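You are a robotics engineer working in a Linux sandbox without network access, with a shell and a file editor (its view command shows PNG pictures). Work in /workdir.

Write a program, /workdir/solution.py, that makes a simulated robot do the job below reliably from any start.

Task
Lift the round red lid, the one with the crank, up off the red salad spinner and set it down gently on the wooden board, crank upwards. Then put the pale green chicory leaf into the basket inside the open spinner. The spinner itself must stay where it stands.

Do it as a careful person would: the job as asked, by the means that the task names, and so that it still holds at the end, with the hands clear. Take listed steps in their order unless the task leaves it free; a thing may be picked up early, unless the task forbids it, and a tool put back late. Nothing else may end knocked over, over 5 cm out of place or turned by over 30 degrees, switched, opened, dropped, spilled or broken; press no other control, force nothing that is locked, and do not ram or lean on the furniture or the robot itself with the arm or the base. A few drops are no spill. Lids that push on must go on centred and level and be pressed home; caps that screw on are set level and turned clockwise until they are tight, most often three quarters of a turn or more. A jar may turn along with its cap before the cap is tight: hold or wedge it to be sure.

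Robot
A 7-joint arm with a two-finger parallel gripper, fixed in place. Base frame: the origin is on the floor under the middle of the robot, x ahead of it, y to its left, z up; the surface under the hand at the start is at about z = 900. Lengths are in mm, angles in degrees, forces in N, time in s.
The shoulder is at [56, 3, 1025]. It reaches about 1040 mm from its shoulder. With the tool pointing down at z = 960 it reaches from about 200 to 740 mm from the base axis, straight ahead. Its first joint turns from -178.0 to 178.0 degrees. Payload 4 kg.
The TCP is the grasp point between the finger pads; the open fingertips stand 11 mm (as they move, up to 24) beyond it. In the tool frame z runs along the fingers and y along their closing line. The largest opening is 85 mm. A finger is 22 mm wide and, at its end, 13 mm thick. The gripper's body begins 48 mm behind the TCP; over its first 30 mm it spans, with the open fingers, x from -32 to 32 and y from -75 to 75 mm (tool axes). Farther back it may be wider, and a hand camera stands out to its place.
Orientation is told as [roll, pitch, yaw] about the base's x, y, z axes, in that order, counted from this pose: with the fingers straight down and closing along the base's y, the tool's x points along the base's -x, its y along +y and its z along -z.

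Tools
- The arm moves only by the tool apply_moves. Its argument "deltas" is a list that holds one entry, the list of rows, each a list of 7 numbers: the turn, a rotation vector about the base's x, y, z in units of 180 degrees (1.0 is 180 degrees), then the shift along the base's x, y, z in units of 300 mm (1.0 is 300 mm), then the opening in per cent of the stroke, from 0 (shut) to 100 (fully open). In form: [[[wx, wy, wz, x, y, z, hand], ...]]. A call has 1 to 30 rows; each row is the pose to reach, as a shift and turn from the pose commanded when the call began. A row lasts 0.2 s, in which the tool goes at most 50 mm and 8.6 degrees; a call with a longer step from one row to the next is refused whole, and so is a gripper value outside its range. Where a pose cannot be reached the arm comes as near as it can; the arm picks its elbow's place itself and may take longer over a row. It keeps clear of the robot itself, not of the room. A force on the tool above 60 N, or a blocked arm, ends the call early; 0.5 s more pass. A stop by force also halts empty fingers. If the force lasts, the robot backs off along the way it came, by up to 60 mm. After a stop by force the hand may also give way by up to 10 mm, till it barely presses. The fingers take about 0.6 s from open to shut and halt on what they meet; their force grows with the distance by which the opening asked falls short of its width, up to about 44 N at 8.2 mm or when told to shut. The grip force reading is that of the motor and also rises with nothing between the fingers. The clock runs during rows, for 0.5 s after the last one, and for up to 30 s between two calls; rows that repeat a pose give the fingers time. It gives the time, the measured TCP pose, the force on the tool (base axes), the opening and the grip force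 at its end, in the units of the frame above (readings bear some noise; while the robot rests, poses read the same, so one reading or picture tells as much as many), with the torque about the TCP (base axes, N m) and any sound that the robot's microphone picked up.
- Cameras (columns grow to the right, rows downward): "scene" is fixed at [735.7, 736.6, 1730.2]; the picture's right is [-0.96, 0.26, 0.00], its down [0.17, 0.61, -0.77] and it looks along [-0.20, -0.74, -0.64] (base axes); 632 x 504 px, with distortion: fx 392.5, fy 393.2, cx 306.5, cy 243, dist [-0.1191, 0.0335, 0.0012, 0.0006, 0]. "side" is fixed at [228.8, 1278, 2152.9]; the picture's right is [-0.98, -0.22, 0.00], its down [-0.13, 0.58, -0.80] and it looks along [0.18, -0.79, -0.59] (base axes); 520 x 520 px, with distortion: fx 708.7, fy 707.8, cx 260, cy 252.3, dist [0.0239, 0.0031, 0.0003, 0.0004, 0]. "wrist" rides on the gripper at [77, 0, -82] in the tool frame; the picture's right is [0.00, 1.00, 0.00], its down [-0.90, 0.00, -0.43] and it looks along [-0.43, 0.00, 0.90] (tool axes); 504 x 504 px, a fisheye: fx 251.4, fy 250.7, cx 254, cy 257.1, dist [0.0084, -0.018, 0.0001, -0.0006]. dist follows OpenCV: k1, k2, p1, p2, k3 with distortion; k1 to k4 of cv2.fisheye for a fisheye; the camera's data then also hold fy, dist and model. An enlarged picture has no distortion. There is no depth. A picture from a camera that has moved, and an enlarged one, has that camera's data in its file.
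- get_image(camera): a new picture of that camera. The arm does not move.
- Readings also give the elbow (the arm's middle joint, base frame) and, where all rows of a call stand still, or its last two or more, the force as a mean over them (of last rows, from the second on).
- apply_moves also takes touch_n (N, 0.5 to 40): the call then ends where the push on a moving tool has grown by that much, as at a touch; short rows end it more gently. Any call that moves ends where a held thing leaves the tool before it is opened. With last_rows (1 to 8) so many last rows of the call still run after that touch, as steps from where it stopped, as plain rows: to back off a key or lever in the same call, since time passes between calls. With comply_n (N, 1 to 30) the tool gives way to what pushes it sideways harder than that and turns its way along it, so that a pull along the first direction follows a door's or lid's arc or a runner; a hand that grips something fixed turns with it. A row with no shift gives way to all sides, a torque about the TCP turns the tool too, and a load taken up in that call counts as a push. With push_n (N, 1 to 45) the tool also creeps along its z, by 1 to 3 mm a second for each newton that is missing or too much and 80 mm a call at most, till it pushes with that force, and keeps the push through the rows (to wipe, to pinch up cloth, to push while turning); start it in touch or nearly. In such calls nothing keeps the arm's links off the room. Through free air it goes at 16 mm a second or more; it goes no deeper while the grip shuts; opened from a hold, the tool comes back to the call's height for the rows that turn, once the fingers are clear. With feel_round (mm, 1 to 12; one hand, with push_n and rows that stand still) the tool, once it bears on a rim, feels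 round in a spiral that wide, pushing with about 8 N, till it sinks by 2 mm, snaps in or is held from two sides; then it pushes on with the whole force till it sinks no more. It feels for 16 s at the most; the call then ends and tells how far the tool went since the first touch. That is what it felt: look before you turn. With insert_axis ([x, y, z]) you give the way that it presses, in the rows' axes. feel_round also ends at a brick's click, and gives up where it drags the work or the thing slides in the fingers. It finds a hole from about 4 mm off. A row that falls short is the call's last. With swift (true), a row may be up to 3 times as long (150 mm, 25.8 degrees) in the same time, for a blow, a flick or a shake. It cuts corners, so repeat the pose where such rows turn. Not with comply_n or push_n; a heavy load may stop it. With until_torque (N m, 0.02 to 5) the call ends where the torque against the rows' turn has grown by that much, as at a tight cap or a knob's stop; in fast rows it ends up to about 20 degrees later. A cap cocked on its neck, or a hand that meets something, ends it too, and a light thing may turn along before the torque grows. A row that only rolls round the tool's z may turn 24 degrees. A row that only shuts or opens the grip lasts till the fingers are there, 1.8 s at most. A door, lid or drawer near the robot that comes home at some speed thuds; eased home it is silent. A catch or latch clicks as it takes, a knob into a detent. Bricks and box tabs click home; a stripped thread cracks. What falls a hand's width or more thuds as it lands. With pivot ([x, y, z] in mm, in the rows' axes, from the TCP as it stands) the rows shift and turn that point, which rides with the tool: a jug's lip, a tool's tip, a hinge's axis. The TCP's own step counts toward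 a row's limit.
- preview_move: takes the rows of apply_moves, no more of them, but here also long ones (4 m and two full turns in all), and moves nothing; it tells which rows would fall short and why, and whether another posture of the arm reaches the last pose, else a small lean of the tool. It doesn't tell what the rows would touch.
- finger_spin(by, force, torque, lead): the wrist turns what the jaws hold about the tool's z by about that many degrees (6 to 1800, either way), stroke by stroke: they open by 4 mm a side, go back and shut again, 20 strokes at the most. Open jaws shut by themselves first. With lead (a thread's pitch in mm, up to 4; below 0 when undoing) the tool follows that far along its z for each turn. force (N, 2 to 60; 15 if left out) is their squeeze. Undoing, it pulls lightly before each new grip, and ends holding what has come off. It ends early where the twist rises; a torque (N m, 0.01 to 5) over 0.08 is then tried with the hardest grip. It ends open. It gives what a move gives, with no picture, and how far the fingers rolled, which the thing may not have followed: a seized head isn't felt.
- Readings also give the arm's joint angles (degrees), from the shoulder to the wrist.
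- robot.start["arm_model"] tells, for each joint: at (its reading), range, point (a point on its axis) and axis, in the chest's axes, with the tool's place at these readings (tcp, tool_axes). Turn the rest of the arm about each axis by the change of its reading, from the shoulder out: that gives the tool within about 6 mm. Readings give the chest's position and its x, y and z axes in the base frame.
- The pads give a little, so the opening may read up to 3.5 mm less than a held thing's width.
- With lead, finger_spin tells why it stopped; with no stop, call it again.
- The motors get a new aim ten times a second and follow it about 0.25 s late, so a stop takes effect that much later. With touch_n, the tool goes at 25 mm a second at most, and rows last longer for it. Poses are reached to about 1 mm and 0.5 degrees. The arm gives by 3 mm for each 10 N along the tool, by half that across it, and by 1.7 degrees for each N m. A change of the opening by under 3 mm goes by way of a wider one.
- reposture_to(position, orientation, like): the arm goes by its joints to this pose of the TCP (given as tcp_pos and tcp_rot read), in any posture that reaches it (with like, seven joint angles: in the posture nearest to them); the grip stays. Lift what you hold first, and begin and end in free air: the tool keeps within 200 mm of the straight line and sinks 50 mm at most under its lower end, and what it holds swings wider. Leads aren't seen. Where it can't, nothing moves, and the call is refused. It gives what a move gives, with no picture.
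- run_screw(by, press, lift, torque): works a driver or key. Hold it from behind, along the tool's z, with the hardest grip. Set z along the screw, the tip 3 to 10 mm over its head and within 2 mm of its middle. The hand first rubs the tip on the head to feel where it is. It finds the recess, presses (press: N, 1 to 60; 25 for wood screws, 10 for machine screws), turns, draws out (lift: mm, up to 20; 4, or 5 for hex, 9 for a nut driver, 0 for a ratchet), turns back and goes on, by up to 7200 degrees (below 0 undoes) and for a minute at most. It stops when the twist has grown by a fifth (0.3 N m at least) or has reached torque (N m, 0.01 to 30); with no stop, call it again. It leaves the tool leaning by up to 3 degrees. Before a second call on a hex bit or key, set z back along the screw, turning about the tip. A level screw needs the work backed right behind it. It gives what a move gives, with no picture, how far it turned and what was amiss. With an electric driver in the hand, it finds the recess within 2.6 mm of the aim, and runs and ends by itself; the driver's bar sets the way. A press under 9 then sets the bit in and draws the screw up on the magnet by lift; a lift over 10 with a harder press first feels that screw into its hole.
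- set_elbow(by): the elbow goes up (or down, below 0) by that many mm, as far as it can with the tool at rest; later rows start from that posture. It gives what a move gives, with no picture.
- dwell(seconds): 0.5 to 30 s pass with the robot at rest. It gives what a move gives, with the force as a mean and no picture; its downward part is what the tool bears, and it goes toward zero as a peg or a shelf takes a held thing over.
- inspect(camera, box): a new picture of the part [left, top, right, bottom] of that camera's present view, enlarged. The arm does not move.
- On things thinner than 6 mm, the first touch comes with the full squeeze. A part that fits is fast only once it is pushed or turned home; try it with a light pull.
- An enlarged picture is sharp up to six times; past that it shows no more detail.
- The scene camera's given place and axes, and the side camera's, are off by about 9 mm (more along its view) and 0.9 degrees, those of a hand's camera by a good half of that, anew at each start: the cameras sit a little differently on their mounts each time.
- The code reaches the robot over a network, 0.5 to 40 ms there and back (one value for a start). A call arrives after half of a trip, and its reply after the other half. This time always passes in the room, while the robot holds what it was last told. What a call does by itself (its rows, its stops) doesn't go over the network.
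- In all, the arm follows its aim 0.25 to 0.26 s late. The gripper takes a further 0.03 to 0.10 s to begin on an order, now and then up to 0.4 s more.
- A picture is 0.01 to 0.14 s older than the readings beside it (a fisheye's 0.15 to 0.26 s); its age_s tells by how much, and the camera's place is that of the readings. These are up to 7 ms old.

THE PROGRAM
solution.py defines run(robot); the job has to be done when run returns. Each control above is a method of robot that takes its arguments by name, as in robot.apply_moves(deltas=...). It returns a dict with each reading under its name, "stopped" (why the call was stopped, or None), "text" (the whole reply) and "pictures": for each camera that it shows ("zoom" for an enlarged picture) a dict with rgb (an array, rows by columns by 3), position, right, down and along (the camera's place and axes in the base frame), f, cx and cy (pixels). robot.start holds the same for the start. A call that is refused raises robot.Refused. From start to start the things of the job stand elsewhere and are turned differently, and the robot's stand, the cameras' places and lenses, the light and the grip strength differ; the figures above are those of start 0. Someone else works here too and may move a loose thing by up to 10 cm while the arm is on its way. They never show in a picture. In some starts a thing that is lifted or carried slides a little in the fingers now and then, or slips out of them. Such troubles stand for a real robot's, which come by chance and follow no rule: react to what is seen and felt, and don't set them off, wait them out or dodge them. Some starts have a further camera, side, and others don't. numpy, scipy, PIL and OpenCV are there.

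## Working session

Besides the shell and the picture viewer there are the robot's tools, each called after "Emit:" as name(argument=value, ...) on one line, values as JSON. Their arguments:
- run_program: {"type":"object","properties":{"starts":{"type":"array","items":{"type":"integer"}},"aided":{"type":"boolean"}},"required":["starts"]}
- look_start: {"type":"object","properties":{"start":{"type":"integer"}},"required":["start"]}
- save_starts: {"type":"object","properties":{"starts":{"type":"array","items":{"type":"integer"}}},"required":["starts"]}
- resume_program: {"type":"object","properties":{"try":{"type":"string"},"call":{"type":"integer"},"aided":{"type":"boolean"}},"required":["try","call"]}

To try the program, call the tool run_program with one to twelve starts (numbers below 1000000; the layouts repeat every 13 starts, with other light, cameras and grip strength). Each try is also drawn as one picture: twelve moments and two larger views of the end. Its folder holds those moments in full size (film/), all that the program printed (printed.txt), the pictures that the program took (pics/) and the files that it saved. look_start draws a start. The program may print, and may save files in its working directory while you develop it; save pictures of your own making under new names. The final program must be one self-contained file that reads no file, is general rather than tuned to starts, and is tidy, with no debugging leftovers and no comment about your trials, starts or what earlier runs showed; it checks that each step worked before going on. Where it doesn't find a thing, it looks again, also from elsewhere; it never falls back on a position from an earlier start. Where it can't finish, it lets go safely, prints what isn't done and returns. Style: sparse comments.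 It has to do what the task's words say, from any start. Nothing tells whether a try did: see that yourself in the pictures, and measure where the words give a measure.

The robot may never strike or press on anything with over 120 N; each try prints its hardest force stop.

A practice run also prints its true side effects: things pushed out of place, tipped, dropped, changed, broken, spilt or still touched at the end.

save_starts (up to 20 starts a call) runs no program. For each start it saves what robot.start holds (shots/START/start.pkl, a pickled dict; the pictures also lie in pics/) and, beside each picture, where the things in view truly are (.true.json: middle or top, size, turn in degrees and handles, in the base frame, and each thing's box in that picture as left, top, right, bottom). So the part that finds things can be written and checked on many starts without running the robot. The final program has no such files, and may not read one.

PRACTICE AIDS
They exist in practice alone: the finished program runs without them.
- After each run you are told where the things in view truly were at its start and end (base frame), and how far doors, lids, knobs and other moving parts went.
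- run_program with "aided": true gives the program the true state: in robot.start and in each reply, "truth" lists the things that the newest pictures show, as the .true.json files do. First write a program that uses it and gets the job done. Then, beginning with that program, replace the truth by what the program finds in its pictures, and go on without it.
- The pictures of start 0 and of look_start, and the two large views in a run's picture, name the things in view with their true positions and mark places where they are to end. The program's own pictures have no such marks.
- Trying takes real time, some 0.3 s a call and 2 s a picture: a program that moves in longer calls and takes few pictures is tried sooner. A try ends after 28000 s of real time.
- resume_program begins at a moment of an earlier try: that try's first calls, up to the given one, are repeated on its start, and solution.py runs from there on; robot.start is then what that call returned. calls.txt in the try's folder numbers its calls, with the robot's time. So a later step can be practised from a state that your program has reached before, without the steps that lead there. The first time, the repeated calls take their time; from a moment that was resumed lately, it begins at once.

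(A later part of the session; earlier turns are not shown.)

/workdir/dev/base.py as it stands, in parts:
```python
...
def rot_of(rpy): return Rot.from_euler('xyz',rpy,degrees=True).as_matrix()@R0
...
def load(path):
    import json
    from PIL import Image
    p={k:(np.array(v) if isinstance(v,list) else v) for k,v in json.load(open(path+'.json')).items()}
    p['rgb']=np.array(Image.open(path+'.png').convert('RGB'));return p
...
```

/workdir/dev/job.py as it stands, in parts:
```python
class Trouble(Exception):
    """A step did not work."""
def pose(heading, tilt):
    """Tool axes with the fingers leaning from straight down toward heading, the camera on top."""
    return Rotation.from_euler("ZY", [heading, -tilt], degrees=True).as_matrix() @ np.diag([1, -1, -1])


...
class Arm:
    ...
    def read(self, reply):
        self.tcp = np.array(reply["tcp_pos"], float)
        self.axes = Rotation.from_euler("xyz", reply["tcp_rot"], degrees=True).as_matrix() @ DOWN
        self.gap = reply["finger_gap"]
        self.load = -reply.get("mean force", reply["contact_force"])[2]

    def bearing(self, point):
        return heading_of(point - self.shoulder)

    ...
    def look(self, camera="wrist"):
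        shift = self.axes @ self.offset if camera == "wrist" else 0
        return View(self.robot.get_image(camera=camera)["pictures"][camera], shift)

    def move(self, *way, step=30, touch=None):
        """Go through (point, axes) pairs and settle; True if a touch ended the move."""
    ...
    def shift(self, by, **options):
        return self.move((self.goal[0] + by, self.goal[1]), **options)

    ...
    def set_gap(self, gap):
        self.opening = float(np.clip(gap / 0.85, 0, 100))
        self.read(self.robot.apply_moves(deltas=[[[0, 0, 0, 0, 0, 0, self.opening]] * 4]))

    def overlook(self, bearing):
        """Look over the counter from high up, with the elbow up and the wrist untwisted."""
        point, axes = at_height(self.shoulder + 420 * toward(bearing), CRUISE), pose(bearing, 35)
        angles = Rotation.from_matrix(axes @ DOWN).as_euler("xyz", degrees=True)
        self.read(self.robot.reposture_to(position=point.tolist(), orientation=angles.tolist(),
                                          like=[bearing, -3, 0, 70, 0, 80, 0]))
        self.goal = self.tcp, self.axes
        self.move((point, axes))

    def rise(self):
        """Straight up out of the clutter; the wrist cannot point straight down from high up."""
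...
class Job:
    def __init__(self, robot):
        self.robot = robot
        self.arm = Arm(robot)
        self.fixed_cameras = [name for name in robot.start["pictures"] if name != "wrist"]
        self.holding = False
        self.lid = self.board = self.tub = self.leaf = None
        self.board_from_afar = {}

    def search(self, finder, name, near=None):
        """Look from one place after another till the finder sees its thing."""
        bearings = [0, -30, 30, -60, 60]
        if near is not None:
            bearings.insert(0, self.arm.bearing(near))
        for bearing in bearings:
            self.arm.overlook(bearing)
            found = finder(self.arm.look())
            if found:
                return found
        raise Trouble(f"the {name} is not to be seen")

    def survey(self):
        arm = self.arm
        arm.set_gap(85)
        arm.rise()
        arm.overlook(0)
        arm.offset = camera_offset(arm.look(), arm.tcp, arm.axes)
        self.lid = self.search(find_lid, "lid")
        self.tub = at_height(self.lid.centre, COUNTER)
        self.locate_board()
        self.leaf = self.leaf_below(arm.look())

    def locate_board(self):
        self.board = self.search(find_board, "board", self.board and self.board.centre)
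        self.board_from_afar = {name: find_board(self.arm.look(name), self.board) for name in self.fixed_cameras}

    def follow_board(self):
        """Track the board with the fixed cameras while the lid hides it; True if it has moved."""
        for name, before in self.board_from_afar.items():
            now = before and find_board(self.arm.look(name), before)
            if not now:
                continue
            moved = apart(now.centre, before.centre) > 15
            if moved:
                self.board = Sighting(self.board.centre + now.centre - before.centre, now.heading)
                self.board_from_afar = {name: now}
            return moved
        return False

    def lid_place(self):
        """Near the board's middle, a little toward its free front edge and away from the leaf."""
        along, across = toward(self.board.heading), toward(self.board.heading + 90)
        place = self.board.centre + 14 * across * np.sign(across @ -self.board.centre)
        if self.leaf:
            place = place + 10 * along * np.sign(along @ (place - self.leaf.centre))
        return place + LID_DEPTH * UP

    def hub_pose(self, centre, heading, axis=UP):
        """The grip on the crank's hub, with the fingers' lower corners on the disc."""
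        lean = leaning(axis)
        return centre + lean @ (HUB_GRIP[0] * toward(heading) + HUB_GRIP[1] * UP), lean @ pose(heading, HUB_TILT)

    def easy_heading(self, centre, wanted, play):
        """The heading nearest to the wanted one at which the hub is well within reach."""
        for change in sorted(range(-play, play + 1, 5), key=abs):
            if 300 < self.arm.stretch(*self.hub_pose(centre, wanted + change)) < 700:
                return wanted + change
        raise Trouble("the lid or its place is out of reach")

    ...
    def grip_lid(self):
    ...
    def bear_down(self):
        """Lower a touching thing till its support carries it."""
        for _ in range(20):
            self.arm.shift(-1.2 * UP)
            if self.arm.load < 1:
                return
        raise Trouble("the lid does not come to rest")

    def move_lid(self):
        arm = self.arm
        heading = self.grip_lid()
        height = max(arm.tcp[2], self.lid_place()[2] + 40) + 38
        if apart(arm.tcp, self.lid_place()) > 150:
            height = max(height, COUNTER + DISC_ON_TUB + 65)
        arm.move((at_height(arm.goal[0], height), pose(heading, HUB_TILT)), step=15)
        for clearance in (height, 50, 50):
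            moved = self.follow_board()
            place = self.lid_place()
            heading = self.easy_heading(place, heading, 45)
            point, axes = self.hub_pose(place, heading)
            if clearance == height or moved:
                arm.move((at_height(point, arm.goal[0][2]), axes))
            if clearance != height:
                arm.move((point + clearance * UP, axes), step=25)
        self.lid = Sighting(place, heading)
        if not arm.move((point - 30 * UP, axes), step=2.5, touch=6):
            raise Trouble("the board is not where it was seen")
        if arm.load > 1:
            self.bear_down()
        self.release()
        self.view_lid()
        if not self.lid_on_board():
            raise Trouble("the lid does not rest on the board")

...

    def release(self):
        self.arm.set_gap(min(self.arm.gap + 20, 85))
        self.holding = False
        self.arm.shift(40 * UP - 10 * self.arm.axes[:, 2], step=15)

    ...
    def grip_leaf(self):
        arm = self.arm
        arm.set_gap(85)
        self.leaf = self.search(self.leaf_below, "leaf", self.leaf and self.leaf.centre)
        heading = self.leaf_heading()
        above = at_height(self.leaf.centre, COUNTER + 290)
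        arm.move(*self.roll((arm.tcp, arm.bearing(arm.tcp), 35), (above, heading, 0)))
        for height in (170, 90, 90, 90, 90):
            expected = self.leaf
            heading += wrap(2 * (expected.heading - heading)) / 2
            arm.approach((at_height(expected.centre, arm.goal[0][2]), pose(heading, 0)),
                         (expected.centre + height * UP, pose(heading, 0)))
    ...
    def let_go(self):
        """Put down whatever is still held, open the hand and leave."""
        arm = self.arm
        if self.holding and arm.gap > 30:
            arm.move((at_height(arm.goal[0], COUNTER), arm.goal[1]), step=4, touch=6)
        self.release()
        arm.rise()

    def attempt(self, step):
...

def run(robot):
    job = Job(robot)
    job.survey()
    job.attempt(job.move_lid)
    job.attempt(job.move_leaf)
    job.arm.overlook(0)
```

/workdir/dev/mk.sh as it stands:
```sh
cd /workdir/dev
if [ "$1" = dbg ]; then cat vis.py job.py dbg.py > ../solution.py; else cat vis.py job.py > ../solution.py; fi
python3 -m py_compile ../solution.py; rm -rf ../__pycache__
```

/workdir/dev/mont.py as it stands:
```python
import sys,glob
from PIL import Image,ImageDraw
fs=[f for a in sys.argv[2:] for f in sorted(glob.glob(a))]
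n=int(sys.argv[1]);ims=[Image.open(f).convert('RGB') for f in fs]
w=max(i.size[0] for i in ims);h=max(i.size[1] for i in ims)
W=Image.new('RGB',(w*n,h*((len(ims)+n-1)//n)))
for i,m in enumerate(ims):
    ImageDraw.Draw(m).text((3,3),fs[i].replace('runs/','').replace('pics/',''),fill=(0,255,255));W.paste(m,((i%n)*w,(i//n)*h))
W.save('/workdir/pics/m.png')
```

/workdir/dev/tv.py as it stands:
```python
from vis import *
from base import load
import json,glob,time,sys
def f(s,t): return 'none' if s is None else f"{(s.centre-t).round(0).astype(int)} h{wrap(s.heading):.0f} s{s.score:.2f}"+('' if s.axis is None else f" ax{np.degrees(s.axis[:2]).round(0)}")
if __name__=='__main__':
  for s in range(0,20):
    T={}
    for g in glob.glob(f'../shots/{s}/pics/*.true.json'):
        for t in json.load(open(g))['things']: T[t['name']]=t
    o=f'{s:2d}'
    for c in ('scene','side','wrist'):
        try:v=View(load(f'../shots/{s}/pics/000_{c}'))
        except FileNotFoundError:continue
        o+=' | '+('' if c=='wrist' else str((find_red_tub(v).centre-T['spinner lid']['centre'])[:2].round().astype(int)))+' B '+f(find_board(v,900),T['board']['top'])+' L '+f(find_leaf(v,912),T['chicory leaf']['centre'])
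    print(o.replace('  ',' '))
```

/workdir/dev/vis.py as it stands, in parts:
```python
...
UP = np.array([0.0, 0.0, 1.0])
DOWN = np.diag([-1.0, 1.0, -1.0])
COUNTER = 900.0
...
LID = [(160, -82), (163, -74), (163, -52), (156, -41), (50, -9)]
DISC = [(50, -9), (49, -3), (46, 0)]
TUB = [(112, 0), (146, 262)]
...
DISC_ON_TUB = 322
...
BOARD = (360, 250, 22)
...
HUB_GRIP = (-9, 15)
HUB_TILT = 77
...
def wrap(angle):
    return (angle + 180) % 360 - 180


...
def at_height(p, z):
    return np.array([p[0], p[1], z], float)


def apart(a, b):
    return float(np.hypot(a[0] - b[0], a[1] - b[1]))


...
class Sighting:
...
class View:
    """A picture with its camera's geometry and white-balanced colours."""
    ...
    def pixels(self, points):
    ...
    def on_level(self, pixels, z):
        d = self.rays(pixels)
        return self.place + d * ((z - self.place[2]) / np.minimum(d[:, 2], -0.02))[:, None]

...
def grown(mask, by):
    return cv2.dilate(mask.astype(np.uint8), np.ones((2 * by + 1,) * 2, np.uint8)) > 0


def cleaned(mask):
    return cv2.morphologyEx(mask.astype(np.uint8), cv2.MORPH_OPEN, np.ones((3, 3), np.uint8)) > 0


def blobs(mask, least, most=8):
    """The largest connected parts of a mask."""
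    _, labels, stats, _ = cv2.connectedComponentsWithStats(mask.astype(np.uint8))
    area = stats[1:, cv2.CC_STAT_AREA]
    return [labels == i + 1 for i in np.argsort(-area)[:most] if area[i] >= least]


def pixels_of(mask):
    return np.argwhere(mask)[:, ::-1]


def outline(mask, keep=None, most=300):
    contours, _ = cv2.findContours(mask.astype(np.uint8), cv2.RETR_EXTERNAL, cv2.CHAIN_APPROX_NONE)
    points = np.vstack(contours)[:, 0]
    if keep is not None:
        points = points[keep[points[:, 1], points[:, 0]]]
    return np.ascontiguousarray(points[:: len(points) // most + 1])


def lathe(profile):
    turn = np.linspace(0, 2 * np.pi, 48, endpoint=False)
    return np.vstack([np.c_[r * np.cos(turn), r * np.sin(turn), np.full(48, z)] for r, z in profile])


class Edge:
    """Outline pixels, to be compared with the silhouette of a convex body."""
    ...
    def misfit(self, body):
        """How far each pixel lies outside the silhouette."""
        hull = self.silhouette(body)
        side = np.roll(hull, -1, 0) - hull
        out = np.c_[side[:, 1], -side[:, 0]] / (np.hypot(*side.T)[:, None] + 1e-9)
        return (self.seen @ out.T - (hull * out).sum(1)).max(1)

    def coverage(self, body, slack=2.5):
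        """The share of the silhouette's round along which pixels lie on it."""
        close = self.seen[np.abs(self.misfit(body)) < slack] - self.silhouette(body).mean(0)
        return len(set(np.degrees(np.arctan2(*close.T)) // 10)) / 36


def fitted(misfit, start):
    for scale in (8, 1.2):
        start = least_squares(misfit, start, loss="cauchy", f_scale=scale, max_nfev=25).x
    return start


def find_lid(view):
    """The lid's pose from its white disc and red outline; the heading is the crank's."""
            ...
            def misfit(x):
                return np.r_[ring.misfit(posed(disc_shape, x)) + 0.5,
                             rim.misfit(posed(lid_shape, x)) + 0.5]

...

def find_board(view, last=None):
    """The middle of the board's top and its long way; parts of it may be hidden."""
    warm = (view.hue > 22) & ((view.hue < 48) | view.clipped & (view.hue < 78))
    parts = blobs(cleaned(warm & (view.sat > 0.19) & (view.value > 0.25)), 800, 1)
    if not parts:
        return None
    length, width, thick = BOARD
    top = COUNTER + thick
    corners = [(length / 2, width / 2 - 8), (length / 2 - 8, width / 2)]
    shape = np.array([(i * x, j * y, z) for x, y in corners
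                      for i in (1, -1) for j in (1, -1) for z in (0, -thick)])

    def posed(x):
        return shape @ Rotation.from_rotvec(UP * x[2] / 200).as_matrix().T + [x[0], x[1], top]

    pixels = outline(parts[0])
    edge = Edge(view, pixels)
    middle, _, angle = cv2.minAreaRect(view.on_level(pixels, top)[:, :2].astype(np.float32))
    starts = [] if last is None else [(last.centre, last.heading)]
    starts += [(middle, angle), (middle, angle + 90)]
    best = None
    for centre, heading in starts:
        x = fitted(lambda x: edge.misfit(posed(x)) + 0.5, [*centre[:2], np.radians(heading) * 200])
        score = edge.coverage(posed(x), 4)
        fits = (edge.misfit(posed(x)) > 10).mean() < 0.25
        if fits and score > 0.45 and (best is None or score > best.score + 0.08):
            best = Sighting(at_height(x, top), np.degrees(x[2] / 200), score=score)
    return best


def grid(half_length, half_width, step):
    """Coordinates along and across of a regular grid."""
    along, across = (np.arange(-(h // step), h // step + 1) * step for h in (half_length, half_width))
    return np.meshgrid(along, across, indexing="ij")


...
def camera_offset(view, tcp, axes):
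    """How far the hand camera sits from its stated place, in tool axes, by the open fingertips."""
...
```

View /workdir/pics/m.png

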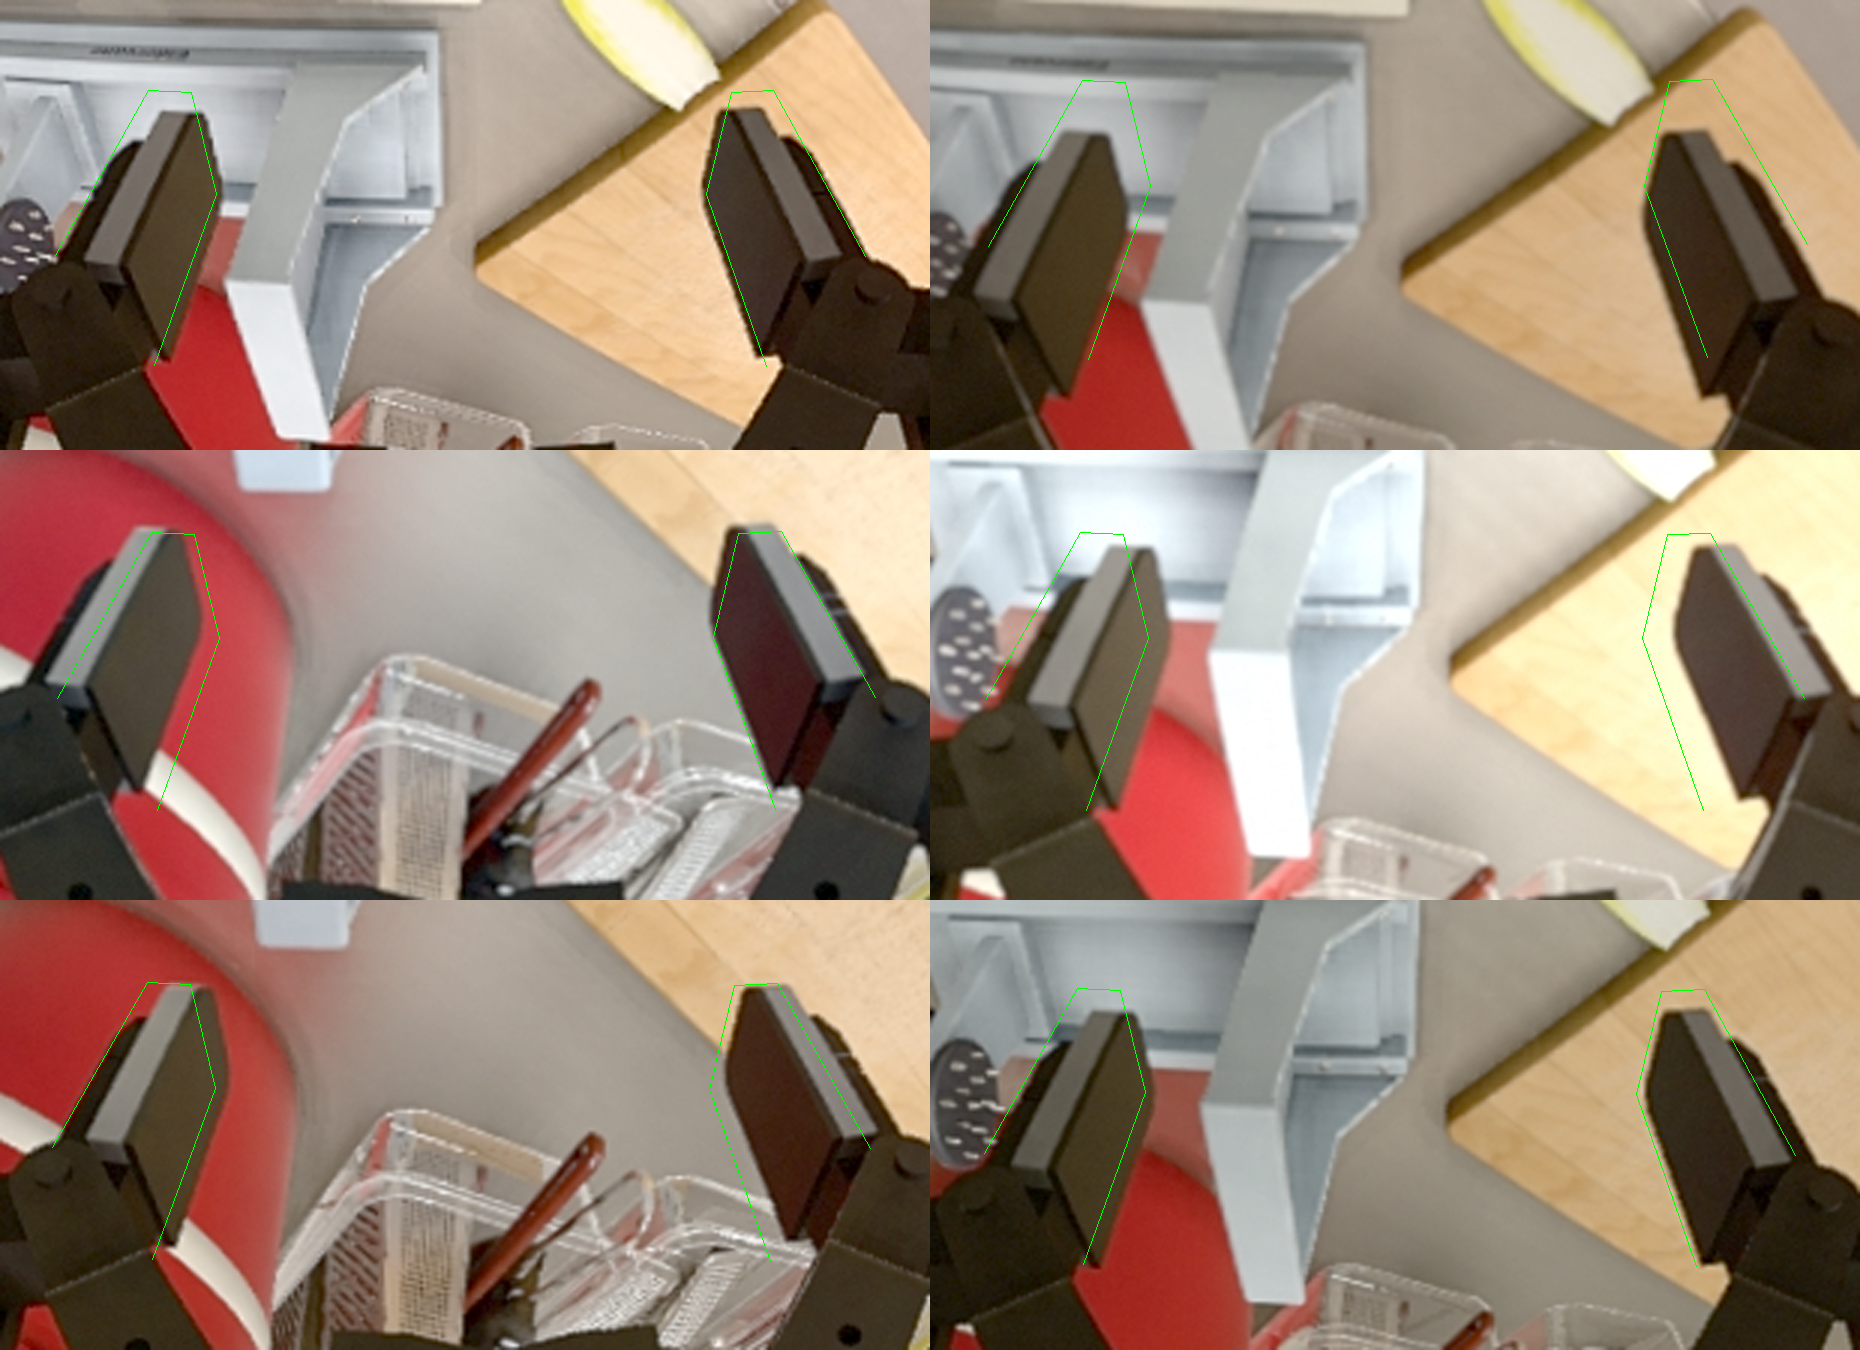

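```bash
cd /workdir; ls runs/013_start4/pics | grep png | tr '\n' ' '; python3 dev/mont.py 3 'runs/013_start4/pics/01[0-9]_wrist.png' 'runs/013_start4/pics/02[0-9]_wrist.png'  'runs/013_start4/pics/0[2-3][0-9]_s*.png' 'runs/013_start4/pics/04[0-9]_wrist.png'
```

```text
000_scene.png 000_side.png 000_wrist.png 008_wrist.png 012_wrist.png 015_wrist.png 016_scene.png 017_side.png 018_wrist.png 021_wrist.png 023_wrist.png 033_scene.png 036_scene.png 038_scene.png 039_side.png 048_wrist.png 052_wrist.png 055_wrist.png 058_wrist.png 065_wrist.png 068_wrist.png 077_side.png 080_side.png 082_side.png 091_wrist.png 094_wrist.png 
```

View /workdir/pics/m.png

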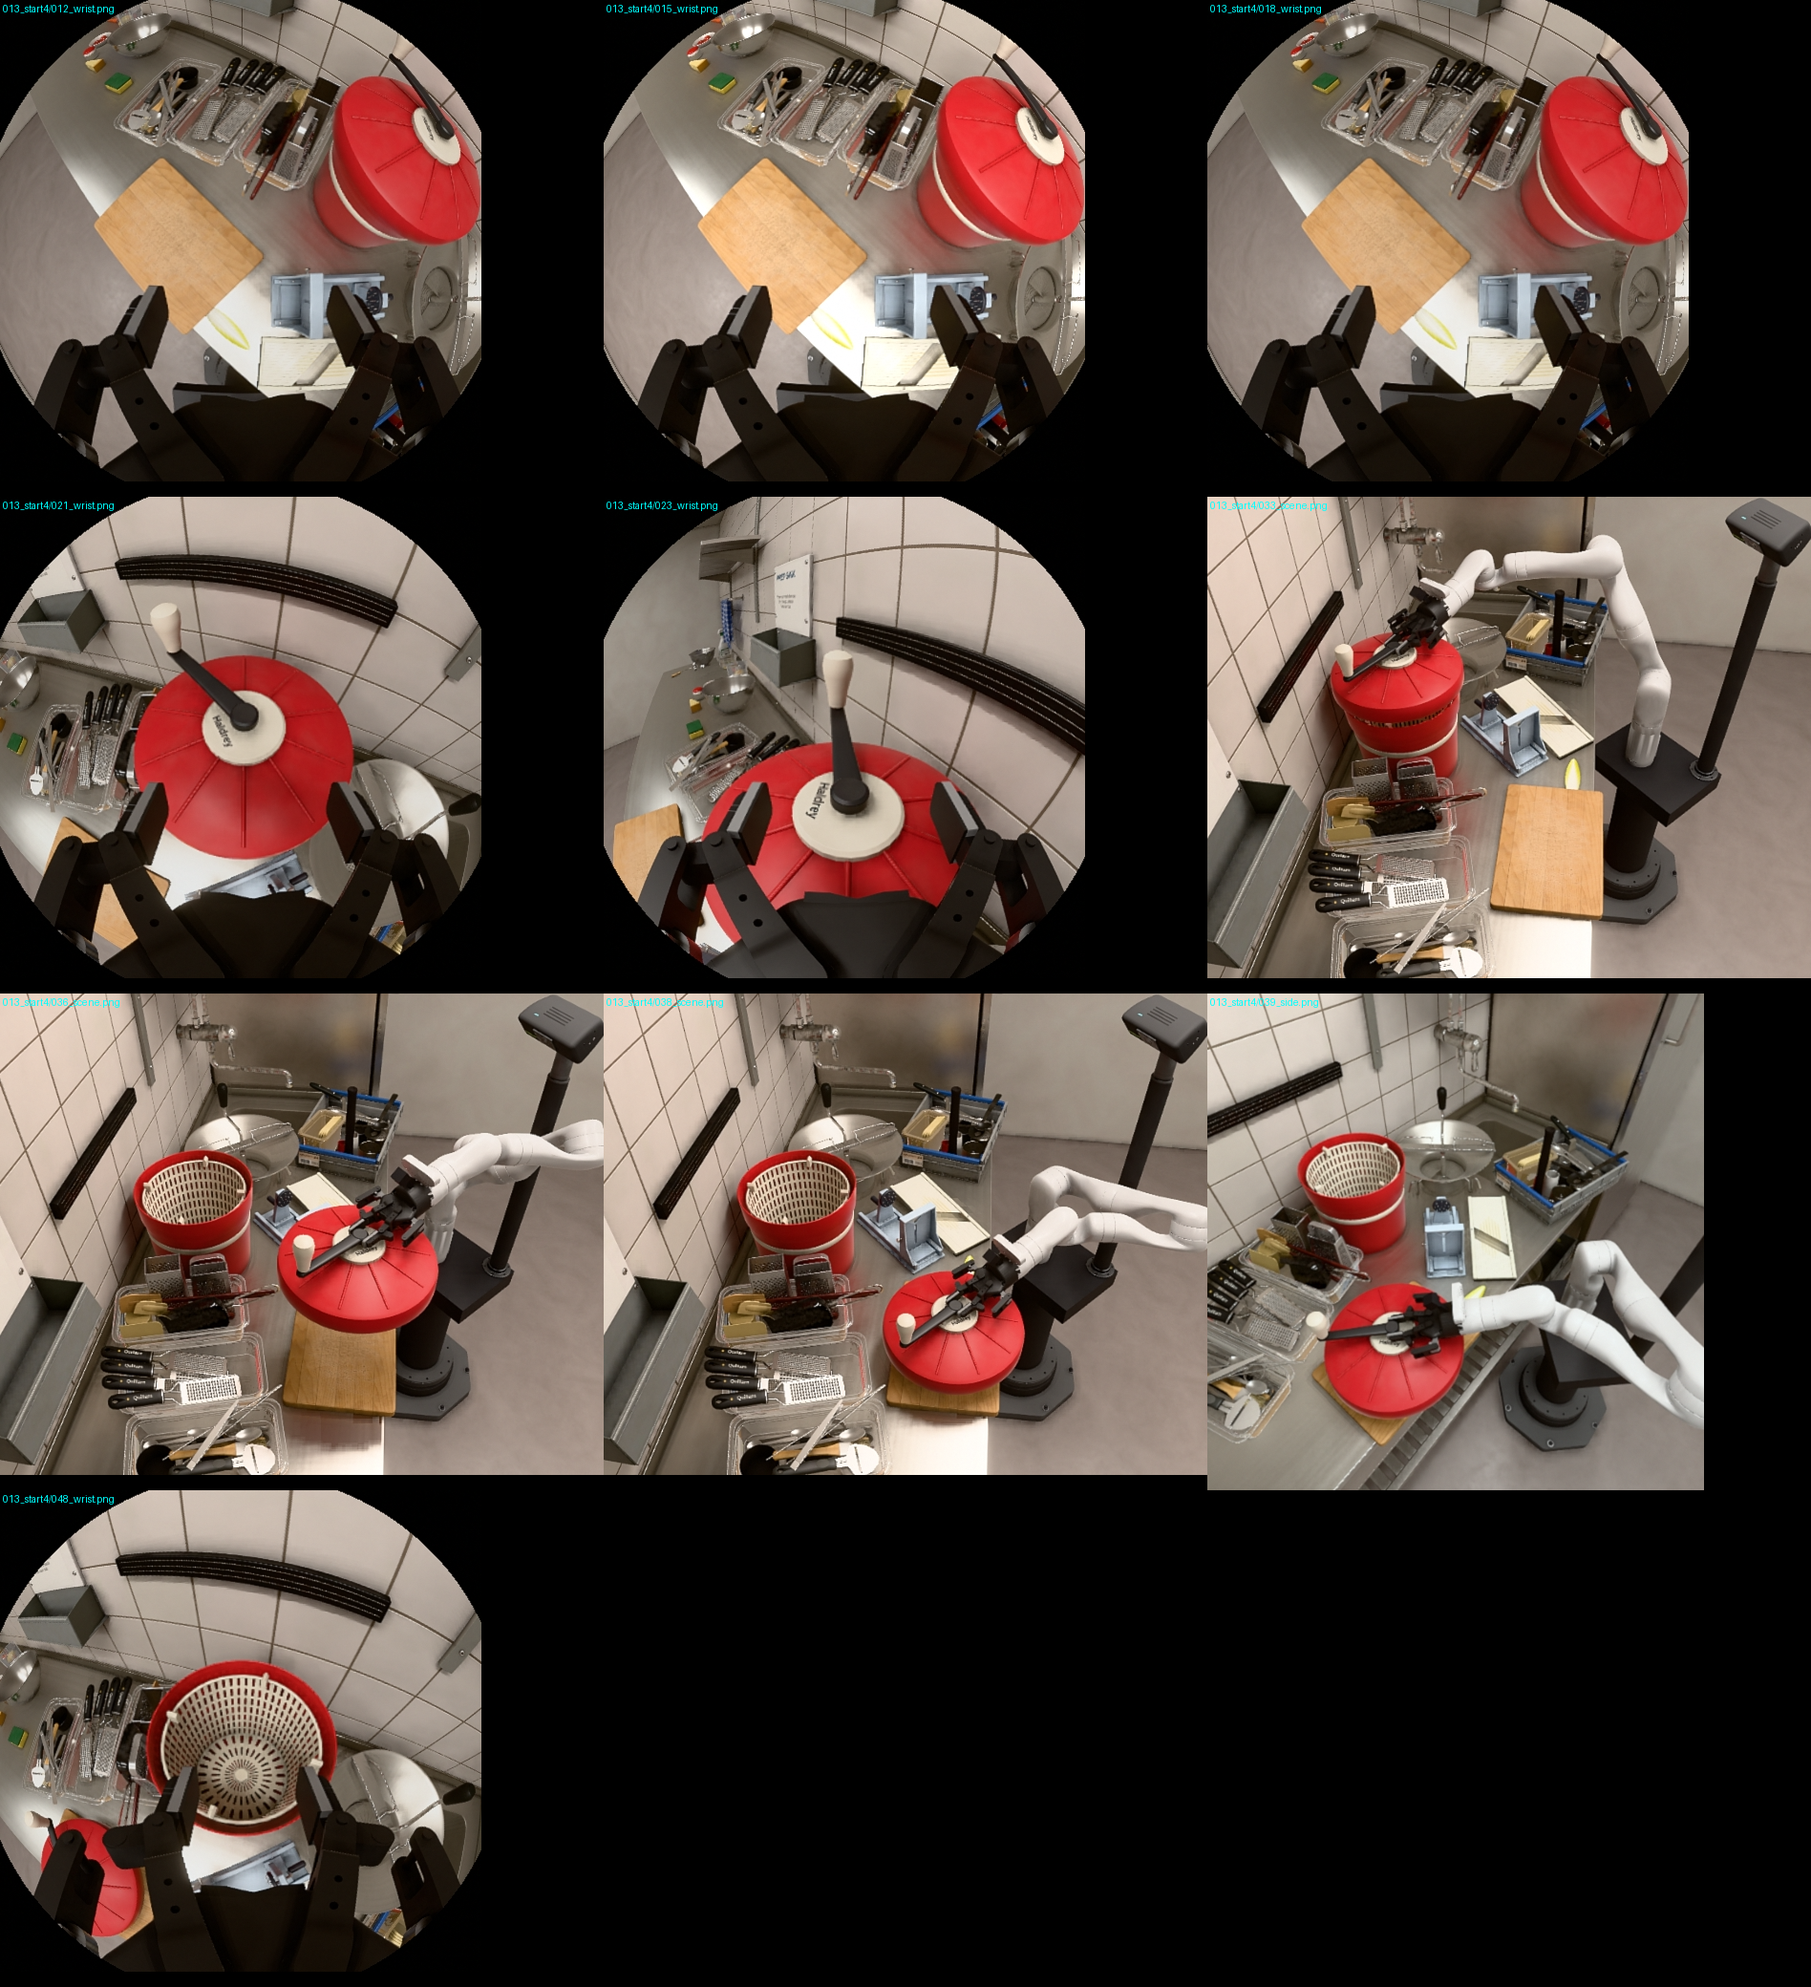

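```bash
cd /workdir/dev; cat > cal.py <<'EOF'
from vis import *
from base import load,rot_of
import pickle,vis
def off(s):
    st=pickle.load(open(f'../shots/{s}/start.pkl','rb'));return camera_offset(View(st['pictures']['wrist']),np.array(st['tcp_pos']),rot_of(st['tcp_rot']))
CAM=np.array([[0,1,0],[-.9026,0,-.4305],[-.4305,0,.9026]])
def view(n,o):
    p=load('../runs/'+n+'_wrist');A=np.array([p['right'],p['down'],p['along']]);return View(p,A.T@CAM@o)
O={s:off(s) for s in(0,3,4)}
A=(776,-299,1222);B=(705,-299,1222);Bb=(600,184,1004)
D=[('003_start0/pics/00%d'%i,0,A) for i in(4,6,8)]+[('008_start3/pics/%03d'%i,3,A) for i in(4,7,10)]+[('013_start4/pics/%03d'%i,4,B) for i in(12,21,23)]+[('013_start4/pics/%03d'%i,4,Bb) for i in(52,55,65,68)]
if __name__=='__main__':
  E=[]
  for n,s,c in D:
    v=view(n,O[s]);c=np.array(c,float)
    red=cleaned(v.red);white=cleaned((v.sat<.3)&(v.value>.33))
    u=v.pixels(c+[-30,0,0])[0].round().astype(int);disc=[b for b in blobs(white,100,60) if b[u[1]-3:u[1]+4,u[0]-3:u[0]+4].any()][0]
    part=blobs(red,2000,1)[0] if c[2]>1100 else [b for b in blobs(red,2000,2) if (grown(disc,3)&b).any()][0]
    ring=Edge(v,outline(disc,grown(part,2)));rim=Edge(v,outline(part,~grown(v.value<.12,2)&~grown(disc,3)))
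    E.append((ring,rim,c))
  def mis(x,k,prof): return np.concatenate([e[k].misfit(lathe(np.reshape(x,(-1,2)))+e[2])+.5 for e in E]+[.3*(x-np.ravel(prof))])
  for k,prof in((0,DISC),(1,LID)):
    r=least_squares(mis,np.ravel(prof).astype(float),args=(k,prof),loss='cauchy',f_scale=1)
    print(r.x.reshape(-1,2).round(1).tolist(),np.median(abs(r.fun)),np.median(abs(mis(np.ravel(prof),k,prof))))
    setattr(vis,('DISC','LID')[k],r.x.reshape(-1,2))
  for n,s,c in D:
    l=find_lid(view(n,O[s]));print(n,l and ((l.centre-c).round(1),np.degrees(l.axis[:2]).round(1),round(l.score,2),l.heading))
  E=[]
  for n,s,c in [('008_start3/pics/060',3,A),('008_start3/pics/062',3,A),('008_start3/pics/080',3,A),('013_start4/pics/048',4,B),('013_start4/pics/052',4,B)]:
    v=view(n,O[s]);red=cleaned(v.red);E.append((Edge(v,outline(blobs(red,1000,1)[0],~grown(v.value<.1,2),500)),np.array([c[0],-298,900.])))
  r=least_squares(lambda x:np.concatenate([e.misfit(lathe(x.reshape(-1,2))+c)+.5 for e,c in E]+[.5*(x-np.ravel(TUB))]),np.ravel(TUB).astype(float),loss='cauchy');print(r.x.round(1))
EOF
python3 cal.py
```

```text
[[48.0, -16.8], [50.2, -2.4], [52.0, -6.3]] 1.1510481430896462 1.6761270572551936
[[130.7, -164.7], [160.1, -80.7], [160.7, -59.0], [159.1, -44.5], [50.0, -9.0]] 1.8309657000073116 2.8350043541357337
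003_start0/pics/004 (array([2.5, 1. , 0.9]), array([ 1. , -0.6]), 1.64, 21.0)
003_start0/pics/006 (array([-0.8,  2.2,  0.2]), array([-0.3,  0.5]), 1.83, 19.0)
003_start0/pics/008 (array([-1.5,  0.2, -0.6]), array([-0.1,  0.4]), 1.44, 18.0)
008_start3/pics/004 (array([ 5. , -3.7, -6. ]), array([ 2.1, -1.8]), 1.47, -6.0)
008_start3/pics/007 (array([ 0.3,  0.3, -0.4]), array([ 0.4, -0.1]), 1.86, 19.0)
008_start3/pics/010 (array([ 0.6, -0.3,  0.9]), array([0.5, 0.1]), 1.47, 18.0)
013_start4/pics/012 (array([ 2.7,  0.3, -2. ]), array([ 1.1, -1.5]), 1.5, 22.0)
013_start4/pics/021 (array([0.9, 2.6, 1. ]), array([-0.3, -0. ]), 1.89, 19.0)
013_start4/pics/023 (array([-0.3,  2.4,  0.7]), array([-0. , -0.4]), 1.33, 18.0)
013_start4/pics/052 (array([2.9, 6.8, 0.7]), array([0.3, 0.2]), 1.53, 1.0)
013_start4/pics/055 (array([-0.6,  2.1,  1.3]), array([-0.1, -0.2]), 1.83, 4.0)
013_start4/pics/065 (array([-0.6,  2.7,  1. ]), array([-0.1, -0.2]), 1.86, 3.0)
013_start4/pics/068 (array([0.4, 2.1, 1.7]), array([-0.1, -0. ]), 1.42, 5.0)
[ 1.042e+02 -1.000e-01  1.526e+02  2.559e+02]
```

```bash
cd /workdir/dev; cat > cal2.py <<'EOF'
from cal import *
V=[view(n,O[s]) for n,s,c in D]
for disc in ([(51,-10),(51,-3),(49,0)],[(52,-12),(52,-6),(50,-2)],[(50,-14),(52,-6),(50,-2)]):
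  vis.DISC=disc;vis.LID=[(160,-81),(161,-59),(159,-44),(50,-9)]
  print(disc)
  for v,(n,s,c) in zip(V,D):
    l=find_lid(v);print('  ',n,l and f'{(l.centre-c).round(1)} {np.degrees(l.axis[:2]).round(1)} {l.score:.2f} {l.heading}')
EOF
python3 cal2.py
```

```text
[(51, -10), (51, -3), (49, 0)]
   003_start0/pics/004 [-0.6  3.5  0.2] [0.3 0.1] 1.53 18.0
   003_start0/pics/006 [-0.7  2.2 -0.3] [-0.3  0.5] 1.83 19.0
   003_start0/pics/008 [-1.8  0.1 -1. ] [-0.1  0.3] 1.44 18.0
   008_start3/pics/004 [ 1.   0.5 -6.9] [ 1.2 -0.8] 1.19 -61.0
   008_start3/pics/007 [ 0.3  0.3 -1.1] [ 0.3 -0.1] 1.86 19.0
   008_start3/pics/010 [ 0.4 -0.3  0.5] [0.6 0.2] 1.44 18.0
   013_start4/pics/012 [ 0.7  2.9 -3.3] [ 0.5 -0.5] 1.36 18.0
   013_start4/pics/021 [1.  2.6 0.5] [-0.3 -0. ] 1.89 19.0
   013_start4/pics/023 [-0.7  2.2  0.5] [ 0.  -0.4] 1.33 18.0
   013_start4/pics/052 [ 3.6  7.6 -1.3] [0.3 0.1] 1.69 1.0
   013_start4/pics/055 [-0.7  2.1  0.9] [-0.2 -0.2] 1.83 4.0
   013_start4/pics/065 [-0.6  2.7  0.5] [-0.1 -0.2] 1.86 3.0
   013_start4/pics/068 [0.2 2.1 1.5] [-0. -0.] 1.42 5.0
[(52, -12), (52, -6), (50, -2)]
   003_start0/pics/004 [0.1 2.9 1.5] [ 0.9 -0.5] 1.47 20.0
   003_start0/pics/006 [0.6 1.9 0.4] [0.4 0.3] 1.83 19.0
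   003_start0/pics/008 [ 0.2  0.1 -1.1] [0.4 0.3] 1.44 19.0
   008_start3/pics/004 [ 1.6 -0.1 -5.8] [ 1.9 -1.4] 1.19 -62.0
   008_start3/pics/007 [ 1.6  0.1 -0.3] [ 1.1 -0.3] 1.86 19.0
   008_start3/pics/010 [2.3 0.1 0.3] [1.  0.3] 1.47 18.0
   013_start4/pics/012 [ 1.2  2.3 -2. ] [ 1.1 -1.3] 1.36 20.0
   013_start4/pics/021 [2.2 2.1 0.9] [ 0.3 -0.3] 1.89 19.0
   013_start4/pics/023 [ 1.6  2.6 -0.1] [ 0.3 -0.5] 1.33 18.0
   013_start4/pics/052 [ 3.8  8.7 -0.2] [0.5 0.8] 1.75 0.0
   013_start4/pics/055 [0.6 2.4 1.1] [ 0.5 -0. ] 1.83 4.0
   013_start4/pics/065 [0.7 3.1 0.9] [0.6 0. ] 1.86 3.0
   013_start4/pics/068 [2.4 2.  1.1] [ 0.3 -0.1] 1.42 5.0
[(50, -14), (52, -6), (50, -2)]
   003_start0/pics/004 [0.1 3.  1.6] [ 1.  -0.5] 1.47 20.0
   003_start0/pics/006 [-0.2  2.1 -0. ] [-0.   0.4] 1.83 19.0
   003_start0/pics/008 [-0.9  0.2 -1. ] [0.1 0.4] 1.44 18.0
   008_start3/pics/004 [ 1.6 -0.2 -5.4] [ 2.1 -1.7] 1.19 -62.0
   008_start3/pics/007 [ 0.9  0.2 -0.7] [ 0.6 -0.2] 1.86 19.0
   008_start3/pics/010 [ 1.1 -0.2  0.6] [0.7 0.2] 1.47 18.0
   013_start4/pics/012 [ 1.2  2.2 -1.9] [ 1.1 -1.4] 1.36 20.0
   013_start4/pics/021 [1.3 2.4 0.6] [-0.1 -0.1] 1.89 19.0
   013_start4/pics/023 [0.3 2.4 0.5] [ 0.2 -0.4] 1.33 18.0
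   013_start4/pics/052 [ 3.9  8.4 -0.3] [0.5 0.7] 1.75 0.0
   013_start4/pics/055 [-0.3  2.2  0.9] [-0.  -0.2] 1.83 4.0
   013_start4/pics/065 [-0.2  2.8  0.6] [ 0.1 -0.1] 1.86 3.0
   013_start4/pics/068 [1.1 2.1 1.4] [ 0.1 -0. ] 1.42 5.0
```

```bash
cd /workdir/dev; python3 - <<'EOF'
s=open('vis.py').read()
import re
s=re.sub(r'^LID = .*$','LID = [(160, -81), (161, -59), (159, -44), (50, -9)]',s,flags=re.M)
s=re.sub(r'^DISC = .*$','DISC = [(51, -10), (51, -3), (49, 0)]',s,flags=re.M)
s=re.sub(r'^TUB = .*$','TUB = [(104, 0), (152, 257)]',s,flags=re.M)
i=s.index('def find_board');j=s.index('def grid')
s=s[:i]+'''def find_board(view, last=None):
    """The middle of the board's top and its long way; with a last sighting, a few corners will do."""
    length, width, thick = BOARD
    top = COUNTER + thick
    warm = (view.hue > 22) & ((view.hue < 48) | view.clipped & (view.hue < 78))
    parts = blobs(cleaned(warm & (view.sat > 0.19) & (view.value > 0.2)), 100, 20)
    places = [view.on_level(pixels_of(part).mean(0), top)[0] for part in parts]
    if last:
        parts = [part for part, place in zip(parts, places) if apart(place, last.centre) < 240]
    else:
        parts = [part for part, place in zip(parts, places) if apart(place, UP) < 1100][:1]
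    pixels = outline(np.any(parts, axis=0), ~grown(view.red, 3)) if parts else []
    if len(pixels) < 60:
        return None
    edge = Edge(view, pixels)
    corners = [(length / 2, width / 2 - 8), (length / 2 - 8, width / 2)]
    shape = np.array([(i * x, j * y, z) for x, y in corners
                      for i in (1, -1) for j in (1, -1) for z in (0, -thick)])

    def posed(x):
        return shape @ Rotation.from_rotvec(UP * x[2] / 200).as_matrix().T + [x[0], x[1], top]

    middle, _, angle = cv2.minAreaRect(view.on_level(pixels, top)[:, :2].astype(np.float32))
    starts = [(last.centre, last.heading)] if last else [(middle, angle), (middle, angle + 90)]
    best = None
    for centre, heading in starts:
        x = fitted(lambda x: edge.misfit(posed(x)) + 0.5, [*centre[:2], np.radians(heading) * 200])
        score = edge.coverage(posed(x), 4)
        fits = (edge.misfit(posed(x)) > 10).mean() < 0.25
        if fits and score > (0.25 if last else 0.6) and (best is None or score > best.score):
            best = Sighting(at_height(x, top), np.degrees(x[2] / 200), score=score)
    return best


'''+s[j:]
open('vis.py','w').write(s)

s=open('job.py').read()
s=s.replace('''    def bearing(self, point):''','''    @property
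    def holding(self):
        return self.gap > 0.85 * self.opening + 2.5

    def bearing(self, point):''')
s=s.replace('''        angles = Rotation.from_matrix(axes @ DOWN)''','''        if np.allclose(point, self.goal[0]):
            return
        angles = Rotation.from_matrix(axes @ DOWN)''')
s=s.replace('''        self.holding = False
        self.lid =''','''        self.lid =''')
s=re.sub(r' *self\.holding = (True|False)\n','',s)
s=s.replace('if self.holding and arm.gap > 30:','if arm.holding:')
s=s.replace('''        bearings = [0, -30, 30, -60, 60]
''','''        if self.arm.opening < 100:
            self.arm.set_gap(85)
        bearings = [0, -30, 30, -60, 60]
''')
s=s.replace('''        arm.set_gap(85)
        self.leaf = self.search''','''        self.leaf = self.search''')
i=s.index('    def locate_board');j=s.index('    def follow_board')
s=s[:i]+s[j:]
s=s.replace('''        self.locate_board()
''','''        self.board = self.search(find_board, "board")
        self.board_from_afar = {name: find_board(arm.look(name), self.board) for name in self.fixed_cameras}
''')
i=s.index('    def move_lid');j=s.index('    def release')
s=s[:i]+'''    def hover_lid(self, height, side):
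        """Hold the lid over its place, with the wrist bent to the given side."""
        place = self.lid_place()
        point, axes = self.hub_pose(place, self.easy_heading(place, self.arm.bearing(place) + 20 * side, 40))
        self.arm.move((at_height(point, height), axes))

    def move_lid(self):
        arm = self.arm
        heading = self.grip_lid()
        resting = self.lid_place()[2] + HUB_GRIP[1]
        high = max(arm.tcp[2] + 38, resting + 50)
        if apart(arm.tcp, self.lid_place()) > 150:
            high = max(high, COUNTER + DISC_ON_TUB + 65)
        arm.move((at_height(arm.goal[0], high), pose(heading, HUB_TILT)), step=15)
        # Straightening the wrist on the way would make the elbow swing out.
        side = np.copysign(1, wrap(heading - arm.bearing(arm.tcp)))
        self.follow_board()
        for height in (high, resting + 50):
            self.hover_lid(height, side)
            if self.follow_board():
                self.hover_lid(height, side)
        self.lid.centre = self.lid_place()
        if not arm.shift(-80 * UP, step=2.5, touch=6):
            raise Trouble("the board is not where it was seen")
        self.bear_down()
        self.release()
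        arm.rise()
        if not self.lid_on_board():
            raise Trouble("the lid does not rest on the board")

    def lid_on_board(self):
        self.lid = self.search(find_lid, "lid", self.lid.centre)
        self.follow_board()
        off = self.lid.centre - self.lid_place()
        return np.hypot(*off[:2]) < 50 and abs(off[2]) < 15 and self.lid.axis[2] > np.cos(np.radians(7))

'''+s[j:]
s=s.replace('''            self.arm.shift(-1.2 * UP)
            if self.arm.load < 1:
                return
''','''            if self.arm.load < 1:
                return
            self.arm.shift(-1.2 * UP)
''')
i=s.index('def run(robot)')
s=s[:i]+'''def run(robot):
    job = Job(robot)
    undone = ["the lid is not on the board", "the leaf is not in the basket"]
    try:
        job.attempt(job.survey)
        for step in (job.move_lid, job.move_leaf):
            job.attempt(step)
            undone.pop(0)
        job.arm.overlook(0)
    except (Trouble, robot.Refused) as trouble:
        print(trouble)
    print("Not done: " + "; ".join(undone) if undone else "Done.")
'''
open('job.py','w').write(s)
EOF
cat > tb.py <<'EOF'
from tv import *
for s in range(20):
    T={}
    for g in glob.glob(f'../shots/{s}/pics/*.true.json'):
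        for t in json.load(open(g))['things']: T[t['name']]=t
    B=np.array(T['board']['top']);last=Sighting(B+[40,60,0],45)
    print(s,[f(find_board(View(load(f'../shots/{s}/pics/000_{c}')),l),B) for c,l in(('wrist',None),('scene',last),('side',last))])
B=np.array([597,166,922.])
for n in '016_scene 033_scene 036_scene 038_scene 017_side 039_side 077_side 080_side 082_side 052_wrist'.split():
    print(n,[f(find_board(View(load('../runs/013_start4/pics/'+n)),Sighting(B+d,45)),B) for d in([0,0,0],[50,70,0],[-70,0,0])])
EOF
python3 tb.py; sh mk.sh dbg
```

```text
0 ['[1 2 0] h46 s0.83', '[  2 -11   0] h45 s1.00', '[4 5 0] h46 s0.94']
1 ['[-1 -2  0] h45 s0.86', '[ 1 15  0] h44 s1.00', '[1 3 0] h46 s1.00']
2 ['[-7 -3  0] h45 s0.81', '[10 13  0] h45 s1.00', '[ 21 -19   0] h45 s0.97']
3 ['[14  8  0] h45 s0.89', '[14  5  0] h45 s1.00', '[ 5 -6  0] h45 s1.00']
4 ['[2 0 0] h45 s0.89', '[ 3 30  0] h46 s1.00', '[6 6 0] h45 s1.00']
5 ['[-3 -4  0] h45 s0.78', '[ -9 -14   0] h45 s1.00', '[ 8 10  0] h45 s0.92']
6 ['[-3 -4  0] h45 s0.89', '[9 1 0] h45 s1.00', '[-11   0   0] h44 s1.00']
7 ['[-6  6  0] h45 s0.75', '[ 8 -2  0] h45 s1.00', '[-5 14  0] h45 s0.97']
8 ['[ 1 -3  0] h45 s0.78', '[-2  2  0] h45 s1.00', '[ 7 -7  0] h45 s1.00']
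9 ['[6 8 0] h46 s0.86', '[ -2 -11   0] h45 s0.94', '[22  7  0] h45 s1.00']
10 ['[-1  0  0] h45 s0.89', '[-2 10  0] h46 s1.00', '[-9  3  0] h44 s1.00']
11 ['[7 1 0] h45 s0.83', '[  8 -17   0] h45 s1.00', '[-7  9  0] h45 s1.00']
12 ['[5 2 0] h44 s0.92', '[  1 -21   0] h45 s0.92', '[2 5 0] h45 s1.00']
13 ['[12  4  0] h44 s0.86', '[-13  14   0] h45 s0.92', '[7 3 0] h45 s1.00']
14 ['[ 5 -4  0] h45 s0.89', '[ 3 43  0] h45 s1.00', '[14 16  0] h45 s1.00']
15 ['[1 0 0] h45 s0.83', '[ 0 45  0] h44 s0.92', '[2 1 0] h44 s0.97']
16 ['[ 1 -1  0] h45 s0.89', '[-4  3  0] h45 s1.00', '[5 0 0] h45 s1.00']
17 ['[-2 -6  0] h44 s0.86', '[14 12  0] h45 s1.00', '[-5 -8  0] h45 s1.00']
18 ['[0 1 0] h45 s0.89', '[13  6  0] h45 s1.00', '[-6 18  0] h45 s1.00']
19 ['[ 1 -7  0] h45 s0.86', '[10  5  0] h45 s1.00', '[11  9  0] h45 s0.94']
016_scene ['[ 3 30  0] h46 s1.00', '[ 3 30  0] h46 s1.00', '[ 3 30  0] h46 s1.00']
033_scene ['[ 3 31  0] h45 s1.00', '[ 3 31  0] h45 s1.00', '[ 3 31  0] h45 s1.00']
036_scene ['[19 46  0] h46 s0.64', '[19 46  0] h46 s0.64', '[19 46  0] h46 s0.64']
038_scene ['[45 25  0] h59 s0.39', '[45 25  0] h59 s0.39', '[45 25  0] h59 s0.39']
017_side ['[5 6 0] h45 s1.00', '[6 6 0] h45 s1.00', '[5 6 0] h45 s1.00']
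039_side ['[6 7 0] h45 s0.33', '[6 7 0] h45 s0.36', '[6 7 0] h45 s0.33']
077_side ['[6 7 0] h45 s0.61', '[6 7 0] h45 s0.58', '[6 7 0] h45 s0.61']
080_side ['[6 7 0] h45 s0.58', '[6 7 0] h45 s0.58', '[6 7 0] h45 s0.58']
082_side ['[5 7 0] h45 s0.33', '[7 6 0] h45 s0.31', '[5 7 0] h45 s0.33']
052_wrist ['[6 0 0] h44 s0.31', 'none', '[6 0 0] h44 s0.31']
```

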